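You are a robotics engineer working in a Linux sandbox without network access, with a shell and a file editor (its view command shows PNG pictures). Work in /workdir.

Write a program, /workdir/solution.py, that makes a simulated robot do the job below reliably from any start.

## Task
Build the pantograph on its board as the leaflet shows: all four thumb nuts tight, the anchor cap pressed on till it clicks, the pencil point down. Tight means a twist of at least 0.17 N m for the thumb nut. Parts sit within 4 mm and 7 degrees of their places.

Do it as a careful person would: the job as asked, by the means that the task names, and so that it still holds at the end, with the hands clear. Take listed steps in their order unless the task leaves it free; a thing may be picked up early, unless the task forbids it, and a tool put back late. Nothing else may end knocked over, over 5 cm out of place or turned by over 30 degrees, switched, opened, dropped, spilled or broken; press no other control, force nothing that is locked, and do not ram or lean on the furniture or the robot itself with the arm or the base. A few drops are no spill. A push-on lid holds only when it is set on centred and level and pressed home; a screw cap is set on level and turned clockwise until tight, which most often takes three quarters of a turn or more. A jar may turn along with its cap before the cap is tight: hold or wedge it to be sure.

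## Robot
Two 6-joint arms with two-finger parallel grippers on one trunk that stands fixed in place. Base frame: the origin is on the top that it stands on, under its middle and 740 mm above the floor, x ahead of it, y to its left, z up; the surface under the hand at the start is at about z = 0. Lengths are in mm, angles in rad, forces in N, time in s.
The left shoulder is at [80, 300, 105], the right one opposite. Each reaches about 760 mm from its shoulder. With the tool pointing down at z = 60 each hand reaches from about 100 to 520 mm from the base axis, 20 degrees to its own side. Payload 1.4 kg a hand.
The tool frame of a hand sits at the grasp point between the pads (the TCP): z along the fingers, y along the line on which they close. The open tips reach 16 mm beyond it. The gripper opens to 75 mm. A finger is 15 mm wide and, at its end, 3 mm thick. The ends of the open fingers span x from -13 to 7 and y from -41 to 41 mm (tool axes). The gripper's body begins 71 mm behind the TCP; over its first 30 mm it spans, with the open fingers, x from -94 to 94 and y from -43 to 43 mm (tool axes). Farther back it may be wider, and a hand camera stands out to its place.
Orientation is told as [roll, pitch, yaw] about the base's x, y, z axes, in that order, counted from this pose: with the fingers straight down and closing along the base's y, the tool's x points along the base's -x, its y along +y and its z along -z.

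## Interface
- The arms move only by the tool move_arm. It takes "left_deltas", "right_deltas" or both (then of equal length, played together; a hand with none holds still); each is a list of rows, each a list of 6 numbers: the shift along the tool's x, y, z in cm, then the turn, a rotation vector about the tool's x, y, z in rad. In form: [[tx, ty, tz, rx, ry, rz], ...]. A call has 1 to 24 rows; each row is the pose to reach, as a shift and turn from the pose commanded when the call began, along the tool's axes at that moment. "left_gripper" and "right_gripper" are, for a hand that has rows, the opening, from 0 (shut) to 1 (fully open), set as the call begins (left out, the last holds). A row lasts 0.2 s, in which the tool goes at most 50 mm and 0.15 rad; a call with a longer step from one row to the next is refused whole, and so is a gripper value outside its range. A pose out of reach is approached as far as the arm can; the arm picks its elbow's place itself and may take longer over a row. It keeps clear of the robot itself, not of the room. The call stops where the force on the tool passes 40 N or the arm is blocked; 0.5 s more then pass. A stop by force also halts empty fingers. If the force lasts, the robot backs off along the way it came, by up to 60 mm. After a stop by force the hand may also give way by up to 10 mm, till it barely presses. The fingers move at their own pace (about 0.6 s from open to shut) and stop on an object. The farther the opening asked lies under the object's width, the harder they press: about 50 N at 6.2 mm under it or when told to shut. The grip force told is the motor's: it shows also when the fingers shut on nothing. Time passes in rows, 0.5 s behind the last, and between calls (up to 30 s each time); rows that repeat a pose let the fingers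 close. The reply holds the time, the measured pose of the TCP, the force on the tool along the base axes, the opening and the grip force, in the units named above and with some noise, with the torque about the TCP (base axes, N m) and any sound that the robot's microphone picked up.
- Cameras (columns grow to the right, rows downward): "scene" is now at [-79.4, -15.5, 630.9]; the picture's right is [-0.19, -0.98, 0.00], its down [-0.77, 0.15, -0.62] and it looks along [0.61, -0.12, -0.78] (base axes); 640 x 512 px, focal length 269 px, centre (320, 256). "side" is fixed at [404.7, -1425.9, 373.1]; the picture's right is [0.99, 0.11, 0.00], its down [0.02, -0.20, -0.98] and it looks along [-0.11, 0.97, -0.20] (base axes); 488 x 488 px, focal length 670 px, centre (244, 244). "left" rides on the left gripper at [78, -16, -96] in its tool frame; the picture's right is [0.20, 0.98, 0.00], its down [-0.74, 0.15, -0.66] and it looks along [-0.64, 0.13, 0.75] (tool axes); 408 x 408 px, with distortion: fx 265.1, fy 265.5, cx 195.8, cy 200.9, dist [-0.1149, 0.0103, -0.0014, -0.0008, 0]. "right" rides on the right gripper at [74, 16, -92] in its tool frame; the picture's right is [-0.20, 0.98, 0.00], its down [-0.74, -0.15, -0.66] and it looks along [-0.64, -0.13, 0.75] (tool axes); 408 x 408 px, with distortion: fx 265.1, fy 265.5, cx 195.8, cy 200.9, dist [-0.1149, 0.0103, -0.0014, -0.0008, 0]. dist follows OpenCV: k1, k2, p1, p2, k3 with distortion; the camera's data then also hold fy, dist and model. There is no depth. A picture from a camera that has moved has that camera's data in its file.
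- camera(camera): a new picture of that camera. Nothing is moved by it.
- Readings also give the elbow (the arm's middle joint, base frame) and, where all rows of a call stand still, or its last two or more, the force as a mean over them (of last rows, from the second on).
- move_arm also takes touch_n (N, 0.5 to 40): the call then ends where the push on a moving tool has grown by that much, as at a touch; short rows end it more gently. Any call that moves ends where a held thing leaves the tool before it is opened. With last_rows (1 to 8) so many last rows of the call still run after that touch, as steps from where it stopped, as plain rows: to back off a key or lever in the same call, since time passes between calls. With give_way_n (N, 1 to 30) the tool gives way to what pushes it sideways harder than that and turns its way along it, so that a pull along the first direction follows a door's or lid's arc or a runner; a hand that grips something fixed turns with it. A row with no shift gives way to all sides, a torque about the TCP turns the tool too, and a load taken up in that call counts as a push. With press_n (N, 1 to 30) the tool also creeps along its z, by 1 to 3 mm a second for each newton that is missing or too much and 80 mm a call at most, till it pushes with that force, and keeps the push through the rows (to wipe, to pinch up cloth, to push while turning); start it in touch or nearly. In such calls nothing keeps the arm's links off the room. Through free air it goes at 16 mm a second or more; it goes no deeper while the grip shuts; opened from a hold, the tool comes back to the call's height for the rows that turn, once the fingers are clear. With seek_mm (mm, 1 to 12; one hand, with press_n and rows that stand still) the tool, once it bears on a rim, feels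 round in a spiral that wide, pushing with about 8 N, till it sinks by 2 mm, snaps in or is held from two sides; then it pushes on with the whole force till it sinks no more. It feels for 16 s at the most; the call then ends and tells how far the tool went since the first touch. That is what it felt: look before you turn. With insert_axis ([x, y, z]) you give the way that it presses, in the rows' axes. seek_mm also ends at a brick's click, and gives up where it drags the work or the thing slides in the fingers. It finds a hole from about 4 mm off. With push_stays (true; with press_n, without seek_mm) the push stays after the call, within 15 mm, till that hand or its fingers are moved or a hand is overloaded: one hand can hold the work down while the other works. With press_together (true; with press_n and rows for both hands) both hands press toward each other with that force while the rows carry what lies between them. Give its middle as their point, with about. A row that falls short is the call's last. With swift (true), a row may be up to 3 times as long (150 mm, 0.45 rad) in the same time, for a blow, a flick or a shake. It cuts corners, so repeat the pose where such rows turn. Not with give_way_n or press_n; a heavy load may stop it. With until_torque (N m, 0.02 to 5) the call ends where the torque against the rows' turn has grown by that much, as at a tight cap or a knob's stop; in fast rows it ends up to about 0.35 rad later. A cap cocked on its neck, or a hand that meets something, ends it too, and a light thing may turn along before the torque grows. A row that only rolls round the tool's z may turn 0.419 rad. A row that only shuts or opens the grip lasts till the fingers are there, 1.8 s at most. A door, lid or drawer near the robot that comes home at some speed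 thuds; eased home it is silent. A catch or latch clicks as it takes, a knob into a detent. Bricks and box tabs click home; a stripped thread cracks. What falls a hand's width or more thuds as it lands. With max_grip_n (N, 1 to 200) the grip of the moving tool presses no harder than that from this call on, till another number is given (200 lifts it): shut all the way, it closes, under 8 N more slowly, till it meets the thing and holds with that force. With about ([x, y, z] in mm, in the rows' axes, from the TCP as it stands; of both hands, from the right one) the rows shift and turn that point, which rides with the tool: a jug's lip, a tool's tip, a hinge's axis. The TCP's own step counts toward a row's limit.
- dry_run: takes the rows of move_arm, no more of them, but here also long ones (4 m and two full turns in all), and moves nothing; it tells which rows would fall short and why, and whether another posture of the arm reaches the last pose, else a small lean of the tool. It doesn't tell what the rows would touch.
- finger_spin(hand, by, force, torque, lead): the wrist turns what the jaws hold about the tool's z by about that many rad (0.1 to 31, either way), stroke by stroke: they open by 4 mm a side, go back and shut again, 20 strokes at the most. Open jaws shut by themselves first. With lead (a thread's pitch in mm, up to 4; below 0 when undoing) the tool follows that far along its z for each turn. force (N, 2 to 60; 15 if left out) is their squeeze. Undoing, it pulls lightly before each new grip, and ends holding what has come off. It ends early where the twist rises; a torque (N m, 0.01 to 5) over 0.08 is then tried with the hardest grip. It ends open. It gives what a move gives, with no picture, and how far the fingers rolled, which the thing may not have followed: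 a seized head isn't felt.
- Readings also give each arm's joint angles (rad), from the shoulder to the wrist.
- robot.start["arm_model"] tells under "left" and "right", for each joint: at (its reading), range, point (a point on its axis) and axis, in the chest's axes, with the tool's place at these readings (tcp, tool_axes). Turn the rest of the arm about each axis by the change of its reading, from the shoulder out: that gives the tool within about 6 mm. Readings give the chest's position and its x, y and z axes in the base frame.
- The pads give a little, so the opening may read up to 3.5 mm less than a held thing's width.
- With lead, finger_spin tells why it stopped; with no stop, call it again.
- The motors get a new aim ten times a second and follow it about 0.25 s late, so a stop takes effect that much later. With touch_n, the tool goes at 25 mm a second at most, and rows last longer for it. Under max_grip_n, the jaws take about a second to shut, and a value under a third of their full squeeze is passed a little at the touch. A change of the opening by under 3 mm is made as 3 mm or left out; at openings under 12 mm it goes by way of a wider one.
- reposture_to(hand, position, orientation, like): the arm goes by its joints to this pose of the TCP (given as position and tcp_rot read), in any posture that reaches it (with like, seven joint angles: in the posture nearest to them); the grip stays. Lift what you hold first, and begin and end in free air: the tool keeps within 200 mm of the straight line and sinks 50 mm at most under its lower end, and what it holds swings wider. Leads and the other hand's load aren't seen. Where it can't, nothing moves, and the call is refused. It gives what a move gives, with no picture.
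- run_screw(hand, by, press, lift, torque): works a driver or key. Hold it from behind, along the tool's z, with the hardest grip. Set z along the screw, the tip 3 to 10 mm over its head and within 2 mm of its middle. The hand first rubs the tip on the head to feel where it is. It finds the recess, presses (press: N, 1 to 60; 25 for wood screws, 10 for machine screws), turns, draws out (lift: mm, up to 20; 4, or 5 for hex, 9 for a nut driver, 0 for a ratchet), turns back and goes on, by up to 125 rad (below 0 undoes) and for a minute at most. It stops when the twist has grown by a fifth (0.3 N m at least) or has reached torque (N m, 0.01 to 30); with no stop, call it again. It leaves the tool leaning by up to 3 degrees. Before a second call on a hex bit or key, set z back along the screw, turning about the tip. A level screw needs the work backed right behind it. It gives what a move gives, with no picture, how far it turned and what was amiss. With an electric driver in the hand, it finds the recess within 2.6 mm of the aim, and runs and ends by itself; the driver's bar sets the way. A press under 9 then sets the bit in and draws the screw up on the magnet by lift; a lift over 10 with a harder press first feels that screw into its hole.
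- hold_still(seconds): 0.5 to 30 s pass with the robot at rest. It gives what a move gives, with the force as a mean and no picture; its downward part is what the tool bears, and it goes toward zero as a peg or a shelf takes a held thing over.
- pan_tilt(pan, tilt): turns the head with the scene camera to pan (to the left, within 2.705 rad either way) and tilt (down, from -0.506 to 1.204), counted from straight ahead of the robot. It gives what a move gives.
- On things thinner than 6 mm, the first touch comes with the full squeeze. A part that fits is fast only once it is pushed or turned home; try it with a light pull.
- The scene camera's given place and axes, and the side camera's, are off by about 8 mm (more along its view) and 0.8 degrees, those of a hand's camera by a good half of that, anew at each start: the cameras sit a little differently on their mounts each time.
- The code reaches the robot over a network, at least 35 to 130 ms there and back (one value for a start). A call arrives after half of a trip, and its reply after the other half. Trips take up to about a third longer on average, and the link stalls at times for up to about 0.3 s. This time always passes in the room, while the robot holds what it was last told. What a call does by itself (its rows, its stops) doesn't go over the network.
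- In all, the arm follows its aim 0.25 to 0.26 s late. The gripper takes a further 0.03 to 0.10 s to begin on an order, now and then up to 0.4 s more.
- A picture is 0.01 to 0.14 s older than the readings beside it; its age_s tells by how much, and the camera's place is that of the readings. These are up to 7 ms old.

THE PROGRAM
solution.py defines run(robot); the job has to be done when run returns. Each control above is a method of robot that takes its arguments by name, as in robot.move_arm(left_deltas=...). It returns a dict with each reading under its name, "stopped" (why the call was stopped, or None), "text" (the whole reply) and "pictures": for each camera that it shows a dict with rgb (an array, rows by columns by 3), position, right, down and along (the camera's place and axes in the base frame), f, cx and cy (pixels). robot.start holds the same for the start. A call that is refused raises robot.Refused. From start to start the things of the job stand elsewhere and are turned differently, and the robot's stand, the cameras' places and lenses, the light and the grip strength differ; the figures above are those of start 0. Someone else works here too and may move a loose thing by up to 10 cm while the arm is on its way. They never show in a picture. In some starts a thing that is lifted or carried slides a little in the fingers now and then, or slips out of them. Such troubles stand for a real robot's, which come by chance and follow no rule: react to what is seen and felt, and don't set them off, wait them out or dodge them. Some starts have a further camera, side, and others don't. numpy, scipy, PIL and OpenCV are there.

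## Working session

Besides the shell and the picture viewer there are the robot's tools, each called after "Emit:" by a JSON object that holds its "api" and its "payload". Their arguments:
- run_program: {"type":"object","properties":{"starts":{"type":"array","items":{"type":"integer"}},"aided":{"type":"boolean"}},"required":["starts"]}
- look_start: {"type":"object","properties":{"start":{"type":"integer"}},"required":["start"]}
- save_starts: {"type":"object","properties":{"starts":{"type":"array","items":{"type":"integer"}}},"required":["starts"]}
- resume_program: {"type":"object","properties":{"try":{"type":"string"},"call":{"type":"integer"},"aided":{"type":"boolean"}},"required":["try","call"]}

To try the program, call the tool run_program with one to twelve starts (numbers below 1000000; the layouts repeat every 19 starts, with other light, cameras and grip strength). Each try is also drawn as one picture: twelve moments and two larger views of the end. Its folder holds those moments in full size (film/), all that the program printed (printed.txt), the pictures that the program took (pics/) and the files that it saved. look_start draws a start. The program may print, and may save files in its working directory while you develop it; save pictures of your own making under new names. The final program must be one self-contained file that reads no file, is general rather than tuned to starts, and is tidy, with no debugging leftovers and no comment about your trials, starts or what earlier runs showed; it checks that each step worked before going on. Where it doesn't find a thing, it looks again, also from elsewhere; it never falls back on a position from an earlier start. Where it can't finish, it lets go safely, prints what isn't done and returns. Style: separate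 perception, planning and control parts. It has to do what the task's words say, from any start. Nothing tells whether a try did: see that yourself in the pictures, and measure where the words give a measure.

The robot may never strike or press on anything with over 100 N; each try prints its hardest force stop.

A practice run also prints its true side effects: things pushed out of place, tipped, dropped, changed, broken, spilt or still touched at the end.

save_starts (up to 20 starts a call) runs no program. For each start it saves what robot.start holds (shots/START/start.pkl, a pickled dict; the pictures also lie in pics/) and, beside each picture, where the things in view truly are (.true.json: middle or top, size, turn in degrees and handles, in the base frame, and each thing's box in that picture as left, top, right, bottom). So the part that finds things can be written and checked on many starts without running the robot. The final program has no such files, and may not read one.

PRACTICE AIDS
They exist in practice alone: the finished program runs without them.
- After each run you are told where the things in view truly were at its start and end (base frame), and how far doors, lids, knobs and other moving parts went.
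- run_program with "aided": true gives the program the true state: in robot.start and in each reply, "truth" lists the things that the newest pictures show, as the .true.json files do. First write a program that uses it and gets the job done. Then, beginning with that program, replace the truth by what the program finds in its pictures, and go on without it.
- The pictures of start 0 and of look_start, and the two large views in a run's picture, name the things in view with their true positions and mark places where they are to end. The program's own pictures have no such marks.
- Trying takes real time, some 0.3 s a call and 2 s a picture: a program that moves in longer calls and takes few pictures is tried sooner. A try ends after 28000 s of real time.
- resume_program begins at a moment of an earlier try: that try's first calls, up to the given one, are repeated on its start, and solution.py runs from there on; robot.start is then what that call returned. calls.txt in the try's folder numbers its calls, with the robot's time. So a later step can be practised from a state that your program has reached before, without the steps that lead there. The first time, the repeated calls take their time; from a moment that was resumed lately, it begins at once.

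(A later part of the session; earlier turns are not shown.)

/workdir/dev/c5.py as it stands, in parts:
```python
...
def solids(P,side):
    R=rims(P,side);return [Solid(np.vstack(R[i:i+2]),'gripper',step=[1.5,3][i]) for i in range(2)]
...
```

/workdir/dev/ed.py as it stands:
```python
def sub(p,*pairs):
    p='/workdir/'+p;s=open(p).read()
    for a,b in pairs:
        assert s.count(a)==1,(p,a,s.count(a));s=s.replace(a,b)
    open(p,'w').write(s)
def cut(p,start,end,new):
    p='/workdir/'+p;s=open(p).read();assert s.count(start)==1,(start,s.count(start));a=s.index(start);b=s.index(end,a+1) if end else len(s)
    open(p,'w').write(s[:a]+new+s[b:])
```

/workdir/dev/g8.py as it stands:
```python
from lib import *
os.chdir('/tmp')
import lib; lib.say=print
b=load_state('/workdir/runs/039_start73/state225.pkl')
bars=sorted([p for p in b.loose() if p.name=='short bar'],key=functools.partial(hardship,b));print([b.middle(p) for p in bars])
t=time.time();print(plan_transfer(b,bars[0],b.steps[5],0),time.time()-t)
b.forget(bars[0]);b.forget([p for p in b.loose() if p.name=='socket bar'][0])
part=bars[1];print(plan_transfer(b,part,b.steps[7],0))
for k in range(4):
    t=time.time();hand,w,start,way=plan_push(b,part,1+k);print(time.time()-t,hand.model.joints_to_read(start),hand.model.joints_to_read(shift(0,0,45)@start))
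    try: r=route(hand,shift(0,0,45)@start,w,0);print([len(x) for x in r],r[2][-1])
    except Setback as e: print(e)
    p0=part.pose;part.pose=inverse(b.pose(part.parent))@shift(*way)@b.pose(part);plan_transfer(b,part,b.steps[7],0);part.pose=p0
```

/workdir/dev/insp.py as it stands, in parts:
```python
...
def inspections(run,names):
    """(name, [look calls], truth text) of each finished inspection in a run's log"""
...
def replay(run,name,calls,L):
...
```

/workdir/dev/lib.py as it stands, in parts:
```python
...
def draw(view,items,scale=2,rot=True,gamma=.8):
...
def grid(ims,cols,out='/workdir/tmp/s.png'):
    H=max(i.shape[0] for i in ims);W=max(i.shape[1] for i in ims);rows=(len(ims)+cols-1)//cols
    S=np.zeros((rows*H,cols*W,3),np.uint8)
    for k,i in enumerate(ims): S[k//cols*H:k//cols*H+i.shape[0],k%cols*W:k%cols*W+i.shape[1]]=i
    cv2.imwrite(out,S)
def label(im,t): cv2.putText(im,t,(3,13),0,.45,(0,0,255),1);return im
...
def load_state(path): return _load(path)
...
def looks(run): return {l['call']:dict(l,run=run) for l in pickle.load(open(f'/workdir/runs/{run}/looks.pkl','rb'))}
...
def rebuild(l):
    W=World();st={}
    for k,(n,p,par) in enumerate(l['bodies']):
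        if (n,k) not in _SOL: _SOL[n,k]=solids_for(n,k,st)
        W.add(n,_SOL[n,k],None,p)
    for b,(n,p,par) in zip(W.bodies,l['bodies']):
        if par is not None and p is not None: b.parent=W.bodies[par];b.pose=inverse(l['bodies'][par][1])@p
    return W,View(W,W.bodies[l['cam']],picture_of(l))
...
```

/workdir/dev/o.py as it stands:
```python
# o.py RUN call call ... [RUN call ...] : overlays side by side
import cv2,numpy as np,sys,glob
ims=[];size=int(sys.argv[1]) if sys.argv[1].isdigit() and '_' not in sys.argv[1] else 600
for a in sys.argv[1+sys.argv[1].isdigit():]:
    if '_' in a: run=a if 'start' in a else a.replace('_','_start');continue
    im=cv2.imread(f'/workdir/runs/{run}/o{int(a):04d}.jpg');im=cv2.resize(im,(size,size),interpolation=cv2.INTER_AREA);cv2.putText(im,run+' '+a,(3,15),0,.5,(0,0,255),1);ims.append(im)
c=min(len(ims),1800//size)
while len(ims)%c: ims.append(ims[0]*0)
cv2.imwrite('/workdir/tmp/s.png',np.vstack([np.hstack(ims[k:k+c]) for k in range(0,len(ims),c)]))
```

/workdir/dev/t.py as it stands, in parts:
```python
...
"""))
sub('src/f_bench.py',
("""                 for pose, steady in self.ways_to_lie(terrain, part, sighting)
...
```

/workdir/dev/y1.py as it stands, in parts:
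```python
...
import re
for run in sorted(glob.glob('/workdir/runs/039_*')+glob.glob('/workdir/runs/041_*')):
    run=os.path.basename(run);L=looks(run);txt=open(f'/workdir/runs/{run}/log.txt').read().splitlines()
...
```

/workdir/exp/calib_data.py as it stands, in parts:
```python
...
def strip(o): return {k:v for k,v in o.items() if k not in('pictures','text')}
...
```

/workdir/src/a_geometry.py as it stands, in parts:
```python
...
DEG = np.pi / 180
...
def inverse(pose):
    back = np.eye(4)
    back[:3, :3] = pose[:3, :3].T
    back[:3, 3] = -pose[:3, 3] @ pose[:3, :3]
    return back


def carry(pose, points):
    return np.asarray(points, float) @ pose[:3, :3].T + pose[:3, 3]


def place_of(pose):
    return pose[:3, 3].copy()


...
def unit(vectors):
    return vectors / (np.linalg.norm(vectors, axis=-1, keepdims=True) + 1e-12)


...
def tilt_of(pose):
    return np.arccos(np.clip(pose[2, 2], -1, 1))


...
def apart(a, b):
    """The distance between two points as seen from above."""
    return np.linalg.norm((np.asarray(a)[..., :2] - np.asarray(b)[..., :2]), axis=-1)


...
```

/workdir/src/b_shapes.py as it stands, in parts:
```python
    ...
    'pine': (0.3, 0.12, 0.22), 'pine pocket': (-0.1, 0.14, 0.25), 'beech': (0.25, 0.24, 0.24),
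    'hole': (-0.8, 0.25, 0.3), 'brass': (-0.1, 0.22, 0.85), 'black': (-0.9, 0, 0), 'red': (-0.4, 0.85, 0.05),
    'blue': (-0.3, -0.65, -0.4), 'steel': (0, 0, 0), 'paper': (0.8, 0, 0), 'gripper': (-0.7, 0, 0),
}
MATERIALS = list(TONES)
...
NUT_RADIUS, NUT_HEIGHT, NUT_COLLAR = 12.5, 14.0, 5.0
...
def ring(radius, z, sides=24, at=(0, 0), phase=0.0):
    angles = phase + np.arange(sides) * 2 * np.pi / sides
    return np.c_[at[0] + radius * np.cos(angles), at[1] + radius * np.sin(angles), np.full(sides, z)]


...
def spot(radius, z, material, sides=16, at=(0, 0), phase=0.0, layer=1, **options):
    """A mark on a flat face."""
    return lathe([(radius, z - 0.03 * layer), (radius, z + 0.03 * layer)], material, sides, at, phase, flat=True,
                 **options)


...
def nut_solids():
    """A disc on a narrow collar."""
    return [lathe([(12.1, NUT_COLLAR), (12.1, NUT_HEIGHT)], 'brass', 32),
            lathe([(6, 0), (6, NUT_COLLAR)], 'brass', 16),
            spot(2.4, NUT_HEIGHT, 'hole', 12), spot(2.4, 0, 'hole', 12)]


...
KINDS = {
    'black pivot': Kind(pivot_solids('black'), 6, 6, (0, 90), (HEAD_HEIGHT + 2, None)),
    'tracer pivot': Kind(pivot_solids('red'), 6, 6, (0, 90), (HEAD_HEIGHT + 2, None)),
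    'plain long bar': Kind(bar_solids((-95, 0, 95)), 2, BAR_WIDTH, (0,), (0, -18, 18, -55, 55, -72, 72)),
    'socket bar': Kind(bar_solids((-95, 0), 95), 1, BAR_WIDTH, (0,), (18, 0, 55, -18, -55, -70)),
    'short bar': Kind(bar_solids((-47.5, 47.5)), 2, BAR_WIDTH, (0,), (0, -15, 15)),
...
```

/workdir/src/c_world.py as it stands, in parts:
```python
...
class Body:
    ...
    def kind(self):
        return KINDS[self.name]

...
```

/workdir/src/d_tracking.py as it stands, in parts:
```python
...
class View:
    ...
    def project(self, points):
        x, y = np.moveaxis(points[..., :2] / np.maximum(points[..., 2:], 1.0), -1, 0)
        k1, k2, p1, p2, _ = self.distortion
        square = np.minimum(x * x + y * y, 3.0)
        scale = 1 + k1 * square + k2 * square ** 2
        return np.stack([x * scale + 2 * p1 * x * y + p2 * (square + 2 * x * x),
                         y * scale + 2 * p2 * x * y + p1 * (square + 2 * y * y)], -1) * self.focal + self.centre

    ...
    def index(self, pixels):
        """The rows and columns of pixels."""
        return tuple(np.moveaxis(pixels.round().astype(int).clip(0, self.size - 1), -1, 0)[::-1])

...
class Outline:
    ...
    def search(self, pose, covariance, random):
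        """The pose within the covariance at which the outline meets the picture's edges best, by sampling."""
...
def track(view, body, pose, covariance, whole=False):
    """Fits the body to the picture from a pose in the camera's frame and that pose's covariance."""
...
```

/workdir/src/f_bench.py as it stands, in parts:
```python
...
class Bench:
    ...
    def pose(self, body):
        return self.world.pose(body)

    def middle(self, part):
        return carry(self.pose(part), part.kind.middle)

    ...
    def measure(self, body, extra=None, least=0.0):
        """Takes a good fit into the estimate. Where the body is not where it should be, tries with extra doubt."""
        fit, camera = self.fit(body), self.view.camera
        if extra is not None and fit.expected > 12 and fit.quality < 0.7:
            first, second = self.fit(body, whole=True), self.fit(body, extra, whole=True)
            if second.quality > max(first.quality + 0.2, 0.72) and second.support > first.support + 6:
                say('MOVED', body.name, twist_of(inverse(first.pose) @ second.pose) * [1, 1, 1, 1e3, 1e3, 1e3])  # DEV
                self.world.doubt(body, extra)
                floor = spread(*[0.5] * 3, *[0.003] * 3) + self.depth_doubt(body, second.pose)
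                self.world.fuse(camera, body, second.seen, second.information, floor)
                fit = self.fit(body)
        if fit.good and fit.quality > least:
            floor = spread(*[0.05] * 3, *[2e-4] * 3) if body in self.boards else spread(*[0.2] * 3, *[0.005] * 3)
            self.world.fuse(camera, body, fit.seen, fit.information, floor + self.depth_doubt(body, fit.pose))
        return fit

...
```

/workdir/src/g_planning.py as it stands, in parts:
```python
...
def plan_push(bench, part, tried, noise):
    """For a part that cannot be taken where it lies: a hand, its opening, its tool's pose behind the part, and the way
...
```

View /workdir/tmp/s.png

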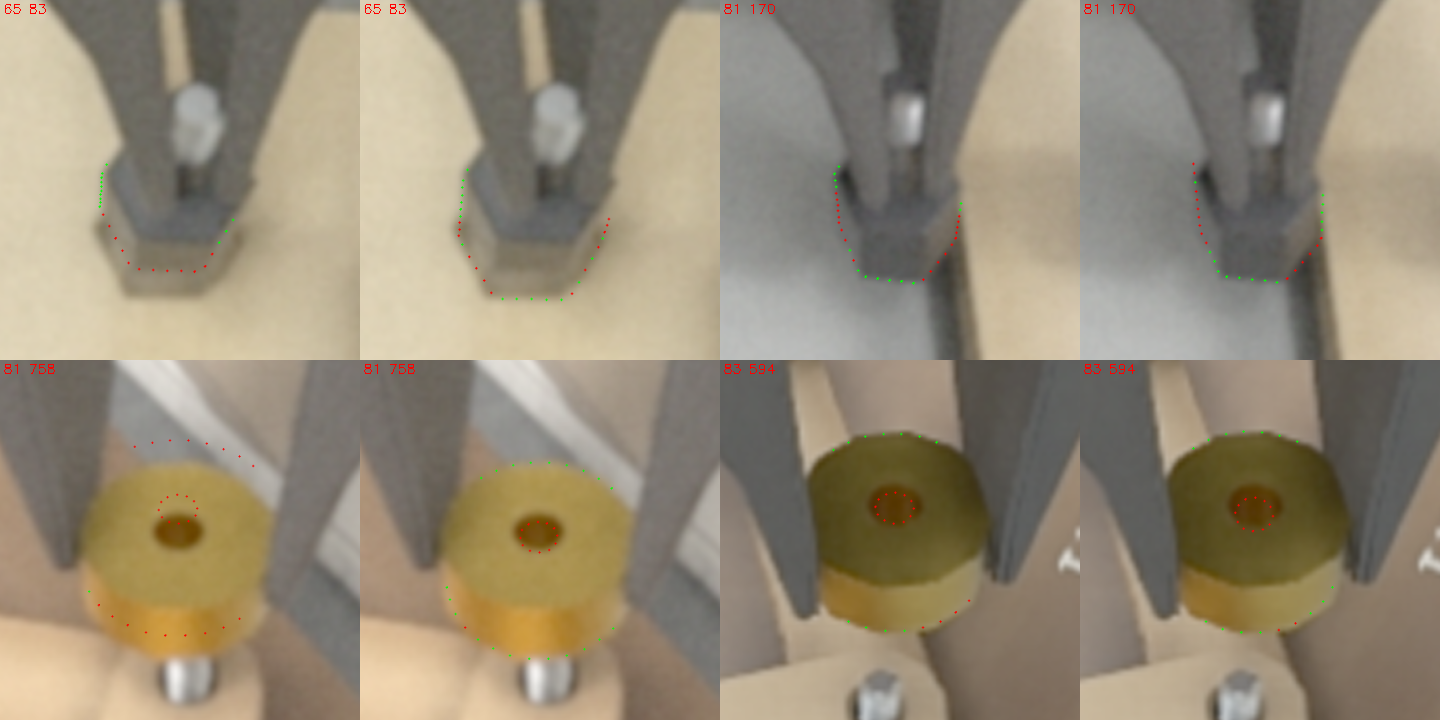

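```bash
cd /workdir/dev; cat > y3.py <<'EOF'
exec(open('lib.py').read())
import collections
R=collections.defaultdict(list);rng=np.random.default_rng(0)
for run in sorted(glob.glob('/workdir/runs/041_*')):
    run=os.path.basename(run);L=looks(run)
    items=[(l,f) for l in L.values() for f in l['fits'][-1:] if l['hand'] and l['bodies'][f[0]][0]=='thumb nut' and f[5]>20 and f[4]/(f[5]+1)>0.45]
    def cls(l,f): return 'held' if l['held']==f[0] else 'seated' if l['bodies'][f[0]][2] is not None and l['bodies'][l['bodies'][f[0]][2]][0]=='pantograph board' else 'loose'
    for c in('held','seated','loose'):
        sub=[i for i in items if cls(*i)==c]
        for k in rng.permutation(len(sub))[:6]:
            l,f=sub[k];W,v=rebuild(l);b=W.bodies[f[0]];row=[]
            for r,w in((2.4,1),(2.7,1),(3.0,1),(3.3,1),(2.7,0.4),(2.7,0)):
                b.solids=nut_solids()[:2]+[spot(r,NUT_HEIGHT,'hole',12,weight=w),spot(r,0,'hole',12,weight=w)]
                fit=track(v,b,f[1],f[2]);row.append(fit.quality)
            R[c].append(row)
for c,r in R.items(): r=np.array(r);print(c,len(r),r.mean(0),np.percentile(r,10,axis=0))
EOF
time python y3.py
```

```text
held 66 [0.72 0.71 0.69 0.66 0.8  0.92] [0.56 0.57 0.57 0.56 0.73 0.82]
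seated 66 [0.76 0.8  0.79 0.75 0.78 0.78] [0.66 0.71 0.65 0.62 0.71 0.69]
loose 66 [0.72 0.71 0.69 0.66 0.73 0.77] [0.6  0.6  0.58 0.53 0.63 0.65]
real	0m57.546s
user	0m56.807s
sys	0m0.682s
```

```bash
cd /workdir/dev; cat > y4.py <<'EOF'
exec(open('lib.py').read())
import collections
R=collections.defaultdict(list);rng=np.random.default_rng(0);ims=[]
for run in sorted(glob.glob('/workdir/runs/041_*')):
    run=os.path.basename(run);L=looks(run)
    items=[(l,f) for l in L.values() for f in l['fits'][-1:] if l['hand'] and l['bodies'][f[0]][0]=='thumb nut' and f[5]>20 and f[4]/(f[5]+1)>0.45]
    def cls(l,f): return 'held' if l['held']==f[0] else 'seated' if l['bodies'][f[0]][2] is not None and l['bodies'][l['bodies'][f[0]][2]][0]=='pantograph board' else 'loose'
    for c in('held','seated','loose'):
        sub=[i for i in items if cls(*i)==c]
        for n,k in enumerate(rng.permutation(len(sub))[:6]):
            l,f=sub[k];W,v=rebuild(l);b=W.bodies[f[0]];p=f[3]
            up=unit(place_of(inverse(p))-b.kind.middle)[2]
            if abs(up)<0.4: continue
            z=NUT_HEIGHT if up>0 else 0
            i,o=(v.tones[v.index(v.project(carry(p,ring(r,z))))].mean(0) for r in(1.5,4.6))
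            R[c,up>0].append(i-o)
            if n<2:
                mid=v.project(carry(p,b.kind.middle)).round().astype(int);h=42
                im=draw(v,[],1,False,.7);im=cv2.copyMakeBorder(im,*[h]*4,0)[mid[1]:mid[1]+2*h,mid[0]:mid[0]+2*h][::-1,::-1]
                ims.append((c,label(cv2.resize(im,(126,126),interpolation=cv2.INTER_CUBIC),c)))
for c,r in R.items(): r=np.array(r);print(c,len(r),np.percentile(r,[10,50,90],axis=0).T.round(2).tolist())
grid([i for c,i in sorted(ims,key=lambda i:i[0])],11)
EOF
time python y4.py
```

```text
('held', np.False_) 3 [[-1.01, 0.6, 0.8], [-0.23, -0.21, 0.09], [-0.79, -0.73, -0.43]]
('held', np.True_) 58 [[-1.36, -0.7, -0.29], [0.09, 0.27, 0.4], [-0.21, 0.08, 0.31]]
('seated', np.True_) 66 [[-1.63, -1.22, -0.95], [0.06, 0.12, 0.18], [-0.64, -0.34, 0.02]]
('loose', np.True_) 61 [[-1.44, -0.88, -0.63], [0.06, 0.2, 0.3], [-0.25, 0.02, 0.23]]
('loose', np.False_) 1 [[-1.82, -1.82, -1.82], [0.38, 0.38, 0.38], [-0.15, -0.15, -0.15]]
real	0m7.697s
user	0m7.583s
sys	0m0.251s
```

View /workdir/tmp/s.png

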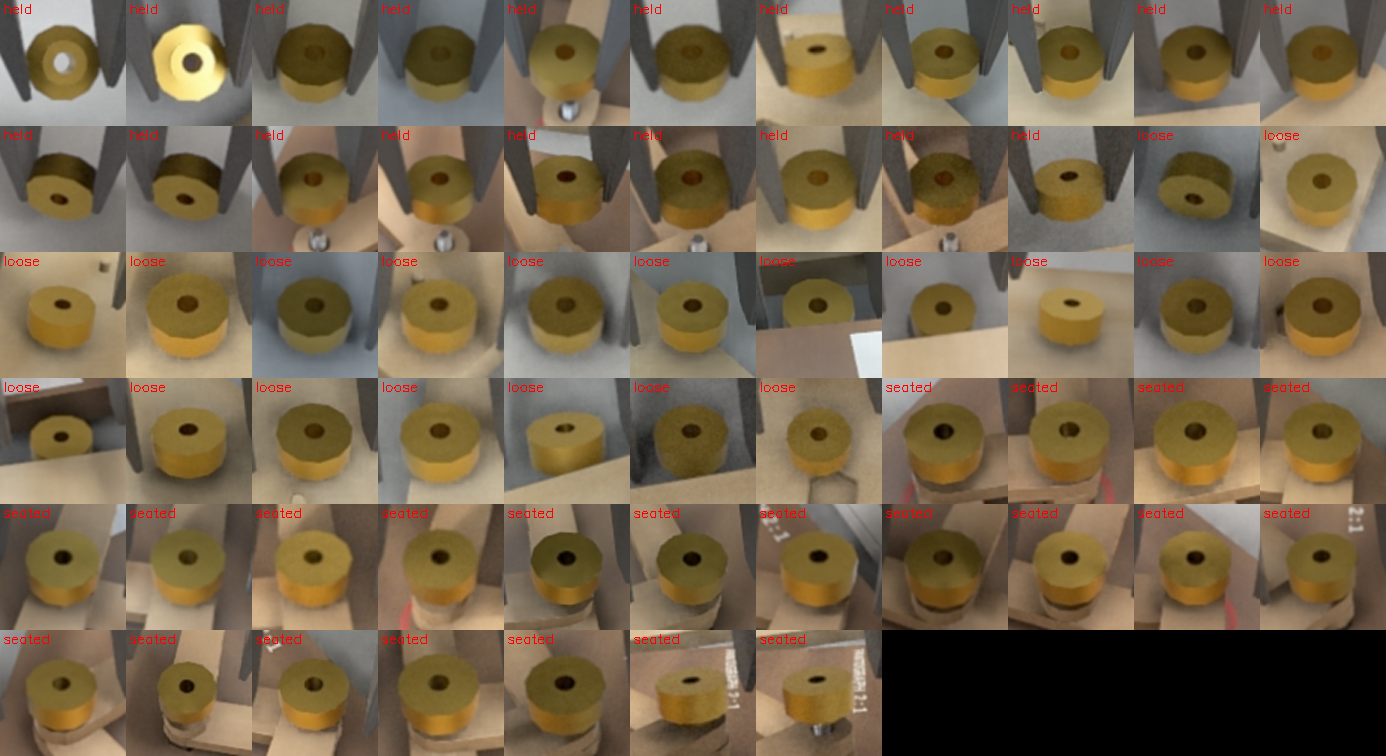

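```bash
cd /workdir/dev; cat > e1.py <<'EOF'
from ed import *
sub('src/b_shapes.py',
 ("""    'hole': (-0.8, 0.25, 0.3), 'brass': (-0.1, 0.22, 0.85), 'black': (-0.9, 0, 0), 'red': (-0.4, 0.85, 0.05),
    'blue': (-0.3, -0.65, -0.4), 'steel': (0, 0, 0), 'paper': (0.8, 0, 0), 'gripper': (-0.7, 0, 0),
""","""    'hole': (-0.8, 0.25, 0.3), 'brass': (-0.1, 0.22, 0.85), 'bore': (-0.8, 0.4, 0.85), 'black': (-0.9, 0, 0),
    'red': (-0.4, 0.85, 0.05), 'blue': (-0.3, -0.65, -0.4), 'steel': (0, 0, 0), 'paper': (0.8, 0, 0),
    'gripper': (-0.7, 0, 0),
"""))
EOF
python e1.py; sed -i "s/for r,w in((2.4,1),(2.7,1),(3.0,1),(3.3,1),(2.7,0.4),(2.7,0)):/for r,w,m in((2.4,1,'hole'),(2.4,1,'bore'),(2.7,1,'bore'),(3.0,1,'bore'),(3.3,1,'bore'),(3.0,0,'bore')):/; s/'hole',12,weight/m,12,weight/g" y3.py; python y3.py; ls; grep -l "guesses\|Guess" *.py
```

```text
held 66 [0.72 0.76 0.89 0.91 0.88 0.92] [0.56 0.69 0.78 0.78 0.74 0.82]
seated 66 [0.76 0.66 0.77 0.82 0.82 0.78] [0.66 0.58 0.67 0.75 0.73 0.69]
loose 66 [0.72 0.67 0.75 0.78 0.77 0.77] [0.6  0.57 0.64 0.67 0.65 0.65]
__pycache__
b1.py
b2.py
b3.py
c1.py
c2.py
c3.py
c4.py
c5.py
c6.py
c7.py
c8.py
e1.py
e2.py
e3.py
e4.py
ed.py
g1.py
g2.py
g3.py
g4.py
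g5.py
g6.py
g7.py
g8.py
hooks.py
insp.py
k.py
kin0.py
lg
lib.py
m1.py
m2.py
m3.py
m4.py
n1.py
n2.py
n3.py
n4.py
n5.py
n6.py
n7.py
n8.py
n9.py
o.py
p1.py
p2.py
p3.py
p4.py
p5.py
p6.py
p7.py
plot.py
q1.py
q2.py
q3.py
q4.py
q5.py
q6.py
q7.py
q8.py
r1.py
r2.py
r3.py
s1.py
s2.py
s3.py
s4.py
s5.py
s6.py
t.py
t1.py
t2.py
t3.py
t4.py
t5.py
t6.py
t7.py
t8.py
t9.py
tr.py
tri.py
v.py
v1.py
x1.py
x2.py
x3.py
x4.py
x5.py
x6.py
x7.py
x8.py
x9.py
y1.py
y2.py
y3.py
y4.py
z.py
z2.py
hooks.py
insp.py
x5.py
x6.py
```

```bash
cd /workdir/dev; cat > e1.py <<'EOF'
from ed import *
sub('src/b_shapes.py',("spot(2.4, NUT_HEIGHT, 'hole', 12), spot(2.4, 0, 'hole', 12)","spot(3.0, NUT_HEIGHT, 'bore', 12), spot(3.0, 0, 'bore', 12)"))
sub('src/f_bench.py',
 ('''            if second.quality > max(first.quality + 0.2, 0.72) and second.support > first.support + 6:
''','''            gain, rise = second.quality - first.quality, (self.pose(camera) @ (second.pose - first.pose))[2, 3]
            fair = gain > 0.2 and second.quality > 0.72 and rise < 2
            if second.good and second.support > first.support + 6 and (fair or gain > 0.45):
'''))
EOF
python e1.py; cat insp.py; echo ---; cat x6.py
```

```text
exec(open('lib.py').read())
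import re
def inspections(run,names):
    """(name, [look calls], truth text) of each finished inspection in a run's log"""
    out=[];calls=[]
    for line in open(f'/workdir/runs/{run}/log.txt'):
        m=re.match(r'\s*[\d.]+ c(\d+)\s+(\w+)',line)
        if not m: continue
        if m[2]=='guesses': calls.append(int(m[1]))
        if m[2]=='ADOPTED':
            n=[n for n in names if n in line]
            if n: out.append((n[0],calls[-2:],line.strip()))
            calls=[]
    return out
class Replay(Bench):
    def __init__(s,l):
        s.world,s.view=rebuild(l);B=s.world.bodies
        s.world.covariance=np.zeros((6*len(B),)*2)
        g=lambda n:[b for b in B if b.name==n][0]
        s.board,s.rack,s.tray,s.leaflet,s.stand=map(g,('pantograph board','bar board','pivot board','leaflet','stand'));s.boards=[s.board,s.rack,s.tray]
        s.parts=[b for b in B if b.name in KINDS];s.seated=[p for p in s.parts if p.parent is s.board and p.known];s.hands=[]
    def show(s,l,but=None):
        W,v=rebuild(l)
        for a,b in zip(s.world.bodies,W.bodies):
            if a is not but: a.pose=b.pose;a.parent=s.world.bodies[W.bodies.index(b.parent)] if b.parent else None
        s.view=View(s.world,s.world.bodies[l['cam']],picture_of(l))
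def replay(run,name,calls,L):
    b=Replay(L[calls[0]]);cs=sorted(L);nxt=[L[c] for c in cs if c>calls[1]]
    if not nxt: return None
    ks=[k for k,p in enumerate(b.world.bodies) if p.name==name and L[calls[0]]['bodies'][k][1] is None and L[calls[1]]['bodies'][k][1] is not None]
    if not ks: return None
    part=b.world.bodies[ks[0]];place=place_of(L[calls[1]]['bodies'][ks[0]][1]);sg=b.sight(part,place)
    if sg is None: return None
    G=b.weed(b.guesses(part,sg),12);views=[b.view,[g.pose for g in G]];b.show(L[calls[1]],part);G=b.weed(G,12)
    return b,part,G
_T=Terrain
def Terrain(world,spared=()): return _T(world,list(spared)+[b for b in world.bodies if b.name in('finger','palm')])
---
exec(open('lib.py').read())
L=looks('041_start79');T=L[277]
place=[carry(p,KINDS[n].middle) for n,p,_ in T['bodies'] if n=='plain long bar'][0]
B=bench_of(L[279]);part=[p for p in B.parts if p.name=='plain long bar'][0];B.forget(part)
print([(p.name,place_of(B.pose(p))) for p in B.parts if p.known and p.kind.is_bar], place_of(B.rack.pose))
s=B.sight(part,place);g=B.guesses(part,s);print(len(g))
for x in g:
    pose=B.view.pose_of(x.near)@x.pose;print(place_of(B.pose(x.near)@x.pose),len(Outline(B.view,part,pose).points))
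    f=track(B.view,part,pose,x.covariance);print(f.quality,f.information is None)
```

```bash
cd /workdir/dev; cat > y5.py <<'EOF'
exec(open('insp.py').read())
def say(*a): pass
import re
mode=sys.argv[1]
if mode=='old': KINDS['thumb nut'].solids[2:]=[spot(2.4,NUT_HEIGHT,'hole',12),spot(2.4,0,'hole',12)]
out=[]
for run in sorted(glob.glob('/workdir/runs/039_*')+glob.glob('/workdir/runs/041_*')):
    run=os.path.basename(run);L=looks(run)
    for name,calls,line in inspections(run,['thumb nut']):
        if len(calls)<2 or calls[1] not in L: continue
        m=re.search(r'tilt (\d+)/',line)
        if not m: continue
        true=int(m[1])
        try: r=replay(run,name,calls,L)
        except Exception as e: print('err',run,calls,repr(e));continue
        if not r or not r[2]: continue
        G=r[2];t=[tilt_of(g.pose)/DEG for g in G]
        right=max([g.score for g,x in zip(G,t) if abs(x-true)<15],default=0);wrong=max([g.score for g,x in zip(G,t) if abs(x-true)>=15],default=0)
        out.append((run,calls[1],true,t[0],right,wrong))
pickle.dump(out,open(f'/workdir/tmp/y5_{mode}.pkl','wb'))
o=np.array([x[2:] for x in out]);print(mode,len(o),'right',np.percentile(o[:,2],[0,10,50]),'margin',np.percentile(o[:,2]-o[:,3],[0,5,10,50]))
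for x in out:
    if x[4]-x[5]<0.05 or x[4]<0.62: print(mode,x[0],x[1],np.array(x[2:]))
EOF
(timeout 560 python y5.py old > ../tmp/y5o.txt 2>&1 &) ; timeout 560 python y5.py new; sleep 10; cat ../tmp/y5o.txt
```

```text
new 162 right [0.75 0.85 0.95] margin [0.01 0.12 0.14 0.21]
new 041_start83 808 [90.   90.15  0.76  0.75]
new 041_start83 855 [90.   90.12  0.79  0.76]
new 041_start83 938 [0.   0.36 0.83 0.81]
new 041_start83 954 [ 0.   14.06  0.83  0.8 ]
old 162 right [0.73 0.83 0.92] margin [-0.04  0.06  0.09  0.17]
old 039_start58 1028 [90.   90.2   0.9   0.87]
old 041_start83 791 [90.   89.75  0.82  0.8 ]
old 041_start83 808 [90.   53.08  0.75  0.76]
old 041_start83 938 [ 0.   89.7   0.8   0.84]
old 041_start83 954 [0.   0.29 0.82 0.79]
old 041_start90 586 [53.   60.19  0.73  0.68]
```

```bash
cd /workdir/dev; sed -i 's/plan_push(b,part,1+k)/plan_push(b,part,[],1+k)/; s/^import lib; lib.say=print/say=print/' g8.py; python g8.py 2>&1 | cut -c1-250; grep -h "DONE\|SETBACK\|PLAN\|PUSH\|NOT IN\|STOPPED\|STROKE" ../runs/041_start88/log.txt | cut -c1-200 | tail -32
```

```text
[array([232.16, 308.53,  30.  ]), array([175.2 , 314.23,  30.  ])]
<lib.Transfer object at 0x7f5d48759d90> 0.13573694229125977
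None
8.74183201789856 [-0.1  -0.15  0.77 -0.38 -0.05 -1.28] [-0.1  -0.2   0.62 -0.18 -0.05 -1.28]
[2, 3, 2] [-0.1  -0.2   0.62 -0.18 -0.05 -1.28]
8.903271675109863 [-0.1  -0.15  0.77 -0.38 -0.05 -1.28] [-0.1  -0.2   0.62 -0.18 -0.05 -1.28]
[2, 3, 2] [-0.1  -0.2   0.62 -0.18 -0.05 -1.28]
4.2764341831207275 [-0.1  -0.15  0.77 -0.38 -0.05 -1.28] [-0.1  -0.2   0.62 -0.18 -0.05 -1.28]
[2, 3, 2] [-0.1  -0.2   0.62 -0.18 -0.05 -1.28]
6.830348253250122 [-0.12 -0.15  0.76 -0.38 -0.05 -1.27] [-0.12 -0.2   0.62 -0.19 -0.05 -1.27]
[2, 3, 2] [-0.12 -0.2   0.62 -0.19 -0.05 -1.27]
1081.1 c610 DONE thumb nut on the left pivot 0
1096.1 c615 PLAN thumb nut cost 2.7 take 0.6 direct 2.7 right final grip [-1.25  0.   19.59] lean -6 q [-0.64  0.18  0.38 -0.68 -0.04 -0.04] [ 0.64  0.66 -0.4  -0.3   0.1   1.3 ]
1145.0 c650 STROKE right 195.0 [ 0.65  0.66 -0.44 -0.28  0.1   1.29]
1471.5 c808 STOPPED stopped in row 5 (right hand): the torque grew by the amount asked; the commanded pose is now the measured one
1491.2 c822 STOPPED stopped in row 6 (right hand): the torque grew by the amount asked; the commanded pose is now the measured one
1516.9 c843 STOPPED stopped in row 4 (right hand): the torque grew by the amount asked; the commanded pose is now the measured one
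1522.7 c848 DONE thumb nut on the top pivot 0
1538.6 c853 PUSH thumb nut cost 13.1 right width 12.0 from [ 229.55 -300.29   10.36] tip [ -7.43 -22.97   6.  ] z [ 0.  0. -1.] by [ 4.32 69.87  0.  ]
1582.2 c874 PUSH thumb nut cost 15.0 right width 12.0 from [ 232.06 -238.43   12.06] tip [ 10.47 -21.48  20.17] z [ 0.  0. -1.] by [-17.52  35.96   0.  ]
1629.7 c894 PUSH thumb nut cost 12.6 right width 0 from [ 231.51 -236.99   12.07] tip [-23.68   1.73   6.  ] z [-0.2  -0.07 -0.98] by [28.4  -9.68  0.  ]
1677.2 c912 PUSH thumb nut cost 8.5 right width 0 from [ 244.35 -239.95   12.11] tip [-23.33   1.51   6.01] z [ 0.  0. -1.] by [29.94 -1.93  0.  ]
1719.2 c929 PUSH thumb nut cost 8.4 right width 0 from [ 263.08 -245.05   12.1 ] tip [-20.76   4.34   6.  ] z [ 0.  0. -1.] by [29.94 -1.92  0.  ]
1758.9 c946 PUSH thumb nut cost 8.8 right width 0 from [ 276.77 -247.52   12.1 ] tip [-15.63   7.01   6.  ] z [ 0.  0. -1.] by [39.92 -2.55  0.  ]
1798.2 c965 PUSH thumb nut cost 5.7 right width 12.0 from [ 299.75 -245.33   12.1 ] tip [22.93 -1.39  6.  ] z [ 0.2   0.05 -0.98] by [-29.95   1.82   0.  ]
1831.3 c980 PUSH thumb nut cost 9.3 right width 0 from [ 272.73 -247.21   12.07] tip [-19.28   4.19   6.  ] z [-0.2  -0.05 -0.98] by [29.94 -1.83  0.  ]
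1877.7 c998 PLAN thumb nut cost 6.0 take 3.8 direct 6.0 right final grip [-2.49  0.   20.  ] lean -12 q [ 0.24 -0.03  0.68 -0.71  0.2   1.43] [ 0.55  0.24  0.19 -0.56  0.18  1.13]
1919.0 c1027 STROKE right 195.0 [ 0.66  0.32  0.09 -0.42  0.    1.28]
2219.1 c1161 STOPPED stopped in row 10 (right hand): the torque grew by the amount asked; the commanded pose is now the measured one
2241.2 c1174 STOPPED stopped in row 17 (right hand): the torque grew by the amount asked; the commanded pose is now the measured one
2253.0 c1184 DONE thumb nut on the right pivot 0
2269.4 c1190 PLAN thumb nut cost 17.2 take 7.0 direct 20.2 right relay grip [-5.5   0.   21.51] lean -48 q [-0.39  0.95 -0.73 -0.24 -0.12  0.58] [ 1.38 -0.22  0.88 -1.21 -0.03  0.03]
2302.2 c1212 SETBACK the grip has missed
2318.9 c1219 PLAN thumb nut cost 3.7 take 2.0 direct 3.7 right final grip [ 0.  0. 19.] lean -0 q [-0.59  0.91 -0.65 -0.27 -0.02 -0.62] [ 0.94  0.28  0.17 -0.46  0.01  1.27]
2373.4 c1256 STROKE right 195.0 [ 0.95  0.28  0.13 -0.43  0.01  1.25]
2678.4 c1393 STOPPED stopped in row 13 (right hand): the torque grew by the amount asked; the commanded pose is now the measured one
2696.0 c1405 STOPPED stopped in row 4 (right hand): the torque grew by the amount asked; the commanded pose is now the measured one
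2708.8 c1416 DONE thumb nut on the tracer pivot 1
2719.3 c1420 PLAN anchor cap cost 6.3 take 0.3 direct 9.2 right relay grip [ 0.   0.  19.5] lean -0 q [-0.17  0.12  0.48 -0.6  -0.01  0.01] [ 1.31  0.48  0.05 -0.56  0.01  0.1 ]
2760.9 c1444 PLAN anchor cap cost 0.7 take 0.3 direct 0.7 left final grip [ 0.   0.  19.5] lean -0 q [-1.26  0.28  0.33 -0.66 -0.05 -0.01] [-0.8   0.36  0.08 -0.48 -0.05  0.07]
2825.7 c1485 DONE anchor cap 0
2850.2 c1494 PLAN pencil cost 1.4 take 0.7 direct 1.4 right final grip [-1.25  0.   76.59] lean -6 q [-0.32  0.51 -0.23 -0.37 -0.01  0.1 ] [ 0.43 -0.03  0.38 -0.46 -0.02 -0.05]
2895.8 c1531 DONE pencil in its socket 0
```

```bash
cd /workdir/dev; grep -n "ADOPTED\|PUSH" ../runs/041_start88/log.txt | sed -n '14,40p' | cut -c1-160; python o.py 400 041_start88 853 874 894 912 929 965 980 998; ls ../runs/041_start88/state*
```

```text
692:1582.2 c874 ADOPTED thumb nut true-est [0.6 0.3] low -5.0/-0.0 tilt 90/90
693:1582.2 c874 PUSH thumb nut cost 15.0 right width 12.0 from [ 232.06 -238.43   12.06] tip [ 10.47 -21.48  20.17] z [ 0.  0. -1.] by [-17.52  35.96   0.  ]
702:1629.7 c894 ADOPTED thumb nut true-est [0.5 0. ] low -5.0/-0.0 tilt 90/90
703:1629.7 c894 PUSH thumb nut cost 12.6 right width 0 from [ 231.51 -236.99   12.07] tip [-23.68   1.73   6.  ] z [-0.2  -0.07 -0.98] by [28.4  -9.68  0.  ]
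711:1677.2 c912 ADOPTED thumb nut true-est [ 2.1 -0.1] low -5.0/0.0 tilt 90/90
712:1677.2 c912 PUSH thumb nut cost 8.5 right width 0 from [ 244.35 -239.95   12.11] tip [-23.33   1.51   6.01] z [ 0.  0. -1.] by [29.94 -1.93  0.  ]
720:1719.2 c929 ADOPTED thumb nut true-est [1.5 0.1] low -5.0/0.0 tilt 90/90
721:1719.2 c929 PUSH thumb nut cost 8.4 right width 0 from [ 263.08 -245.05   12.1 ] tip [-20.76   4.34   6.  ] z [ 0.  0. -1.] by [29.94 -1.92  0.  ]
729:1758.9 c946 ADOPTED thumb nut true-est [0.4 0.8] low -5.0/-0.0 tilt 90/90
730:1758.9 c946 PUSH thumb nut cost 8.8 right width 0 from [ 276.77 -247.52   12.1 ] tip [-15.63   7.01   6.  ] z [ 0.  0. -1.] by [39.92 -2.55  0.  ]
740:1798.2 c965 ADOPTED thumb nut true-est [ 0.2 -1.9] low -5.0/0.0 tilt 90/90
741:1798.2 c965 PUSH thumb nut cost 5.7 right width 12.0 from [ 299.75 -245.33   12.1 ] tip [22.93 -1.39  6.  ] z [ 0.2   0.05 -0.98] by [-29.95   1.82   0.  ]
749:1831.3 c980 ADOPTED thumb nut true-est [1.6 1.2] low -5.0/-0.0 tilt 90/90
750:1831.3 c980 PUSH thumb nut cost 9.3 right width 0 from [ 272.73 -247.21   12.07] tip [-19.28   4.19   6.  ] z [-0.2  -0.05 -0.98] by [29.94 -1.83  0.  ]
758:1877.7 c998 ADOPTED thumb nut true-est [-0.   0.4] low 0.0/0.0 tilt 0/0
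869:2269.4 c1190 ADOPTED thumb nut true-est [-0.2  0.8] low -6.0/-0.6 tilt 53/51
884:2318.9 c1219 ADOPTED thumb nut true-est [0.4 0.2] low 0.0/0.1 tilt 0/0
999:2719.3 c1420 ADOPTED anchor cap true-est [-0.1 -0.1] low 18.0/18.0 tilt 0/0
1020:2760.9 c1444 ADOPTED anchor cap true-est [-0.5 -1.1] low 0.0/0.0 tilt 0/0
1064:2850.2 c1494 ADOPTED pencil true-est [0.  0.1] low 4.0/4.1 tilt 1/2
../runs/041_start88/state1027.pkl
../runs/041_start88/state111.pkl
../runs/041_start88/state1184.pkl
../runs/041_start88/state1256.pkl
../runs/041_start88/state1416.pkl
../runs/041_start88/state1440.pkl
../runs/041_start88/state1485.pkl
../runs/041_start88/state153.pkl
../runs/041_start88/state1531.pkl
../runs/041_start88/state1535.pkl
../runs/041_start88/state19.pkl
../runs/041_start88/state193.pkl
../runs/041_start88/state244.pkl
../runs/041_start88/state293.pkl
../runs/041_start88/state320.pkl
../runs/041_start88/state362.pkl
../runs/041_start88/state405.pkl
../runs/041_start88/state443.pkl
../runs/041_start88/state610.pkl
../runs/041_start88/state650.pkl
../runs/041_start88/state66.pkl
../runs/041_start88/state848.pkl
```

View /workdir/tmp/s.png

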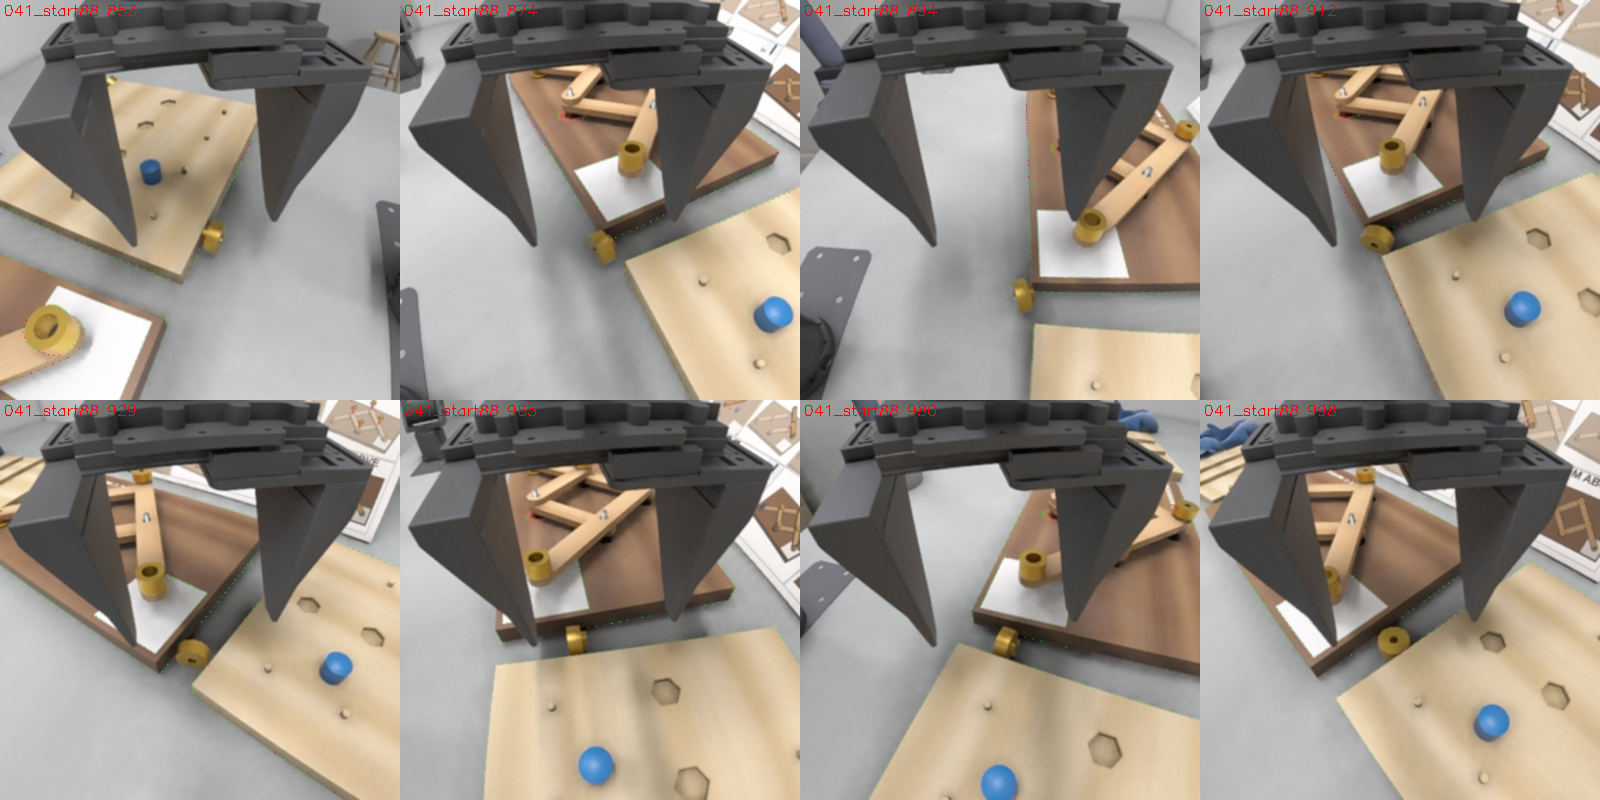

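```bash
cd /workdir/dev; cat > y6.py <<'EOF'
exec(open('lib.py').read())
import re
def say(*a): print('    ',*a)
for run in sys.argv[1:]:
    run=run.replace('_','_start');L=looks(run);states=sorted(int(re.search(r'state(\d+)',f)[1]) for f in glob.glob(f'/workdir/runs/{run}/state*.pkl'))
    for line in open(f'/workdir/runs/{run}/log.txt'):
        if 'PUSH' not in line: continue
        c=int(line.split()[1][1:]);b=load_state(f'/workdir/runs/{run}/state{max(s for s in states if s<c)}.pkl')
        nxt=L[min(k for k in L if k>c)];l=L[c]
        mid=np.array(re.search(r'from \[(.*?)\]',line)[1].split(),float)
        for body,(n,p,par) in zip(b.world.bodies,l['bodies']):
            if n in KINDS or 'board' in n: body.parent=None;body.pose=p
            if n in KINDS: body.solids=KINDS[n].solids
        part=min([p for p in b.parts if p.known],key=lambda p:apart(b.middle(p),mid))
        print(run,re.sub(r'\s+',' ',line).strip()[:170],'tilt %.0f'%(tilt_of(part.pose)/DEG),'axis',part.pose[:3,2])
        t=time.time()
        try: plan_push(b,part,[],1)
        except Setback as e: print(e)
EOF
(timeout 560 python y6.py 041_83 041_90 > ../tmp/y6b.txt 2>&1 &); timeout 560 python y6.py 041_88; sleep 20; cat ../tmp/y6b.txt
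```

```text
041_start88 1538.6 c853 PUSH thumb nut cost 13.1 right width 12.0 from [ 229.55 -300.29 10.36] tip [ -7.43 -22.97 6. ] z [ 0. 0. -1.] by [ 4.32 69.87 0. ] tilt 0 axis [0. 0. 1.]
     PUSH thumb nut cost 3.2 right width 0 from [ 227.5 -307.5   34.5] tip [-22.64  -4.59  31.  ] z [ 0.  0. -1.] by [49.    9.94  0.  ]
041_start88 1582.2 c874 PUSH thumb nut cost 15.0 right width 12.0 from [ 232.06 -238.43 12.06] tip [ 10.47 -21.48 20.17] z [ 0. 0. -1.] by [-17.52 35.96 0. ] tilt 0 axis [0. 0. 1.]
     PUSH thumb nut cost 2.4 right width 12.0 from [ 227.5 -232.5   34.5] tip [ -1.62 -23.01  31.  ] z [ 0.  0. -1.] by [ 4.22 59.85  0.  ]
041_start88 1629.7 c894 PUSH thumb nut cost 12.6 right width 0 from [ 231.51 -236.99 12.07] tip [-23.68 1.73 6. ] z [-0.2 -0.07 -0.98] by [28.4 -9.68 0. ] tilt 0 axis [0. 0. 1.]
     PUSH thumb nut cost 2.4 right width 12.0 from [ 227.5 -230.    34.5] tip [  4.48 -22.66  31.  ] z [ 0.  0. -1.] by [-17.45  88.29   0.  ]
041_start88 1677.2 c912 PUSH thumb nut cost 8.5 right width 0 from [ 244.35 -239.95 12.11] tip [-23.33 1.51 6.01] z [ 0. 0. -1.] by [29.94 -1.93 0. ] tilt 0 axis [0. 0. 1.]
     PUSH thumb nut cost 2.4 right width 12.0 from [ 245.  -235.    34.5] tip [-15.23  17.33  31.  ] z [ 0.  0. -1.] by [ 26.4  -30.05   0.  ]
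041_start88 1719.2 c929 PUSH thumb nut cost 8.4 right width 0 from [ 263.08 -245.05 12.1 ] tip [-20.76 4.34 6. ] z [ 0. 0. -1.] by [29.94 -1.92 0. ] tilt 0 axis [0. 0. 1.]
     PUSH thumb nut cost 1.7 right width 12.0 from [ 265.  -237.5   34.5] tip [-10.23  20.68  31.  ] z [ 0.  0. -1.] by [ 13.31 -26.89   0.  ]
041_start88 1758.9 c946 PUSH thumb nut cost 8.8 right width 0 from [ 276.77 -247.52 12.1 ] tip [-15.63 7.01 6. ] z [ 0. 0. -1.] by [39.92 -2.55 0. ] tilt 0 axis [0. 0. 1.]
     PUSH thumb nut cost 2.2 right width 12.0 from [ 277.5 -240.    34.5] tip [ 15.24 -17.33  31.  ] z [ 0.  0. -1.] by [-19.81  22.53   0.  ]
041_start88 1798.2 c965 PUSH thumb nut cost 5.7 right width 12.0 from [ 299.75 -245.33 12.1 ] tip [22.93 -1.39 6. ] z [ 0.2 0.05 -0.98] by [-29.95 1.82 0. ] tilt 0 axis [0. 0. 1.]
     PUSH thumb nut cost 1.0 right width 12.0 from [ 297.5 -242.5   34.5] tip [20.64 10.31 31.  ] z [ 0.  0. -1.] by [-26.84 -13.4    0.  ]
041_start88 1831.3 c980 PUSH thumb nut cost 9.3 right width 0 from [ 272.73 -247.21 12.07] tip [-19.28 4.19 6. ] z [-0.2 -0.05 -0.98] by [29.94 -1.83 0. ] tilt 0 axis [0. 0. 1.]
     PUSH thumb nut cost 1.5 right width 12.0 from [ 265.  -247.5   34.5] tip [-10.29  20.65  31.  ] z [ 0.  0. -1.] by [ 13.38 -26.85   0.  ]
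```

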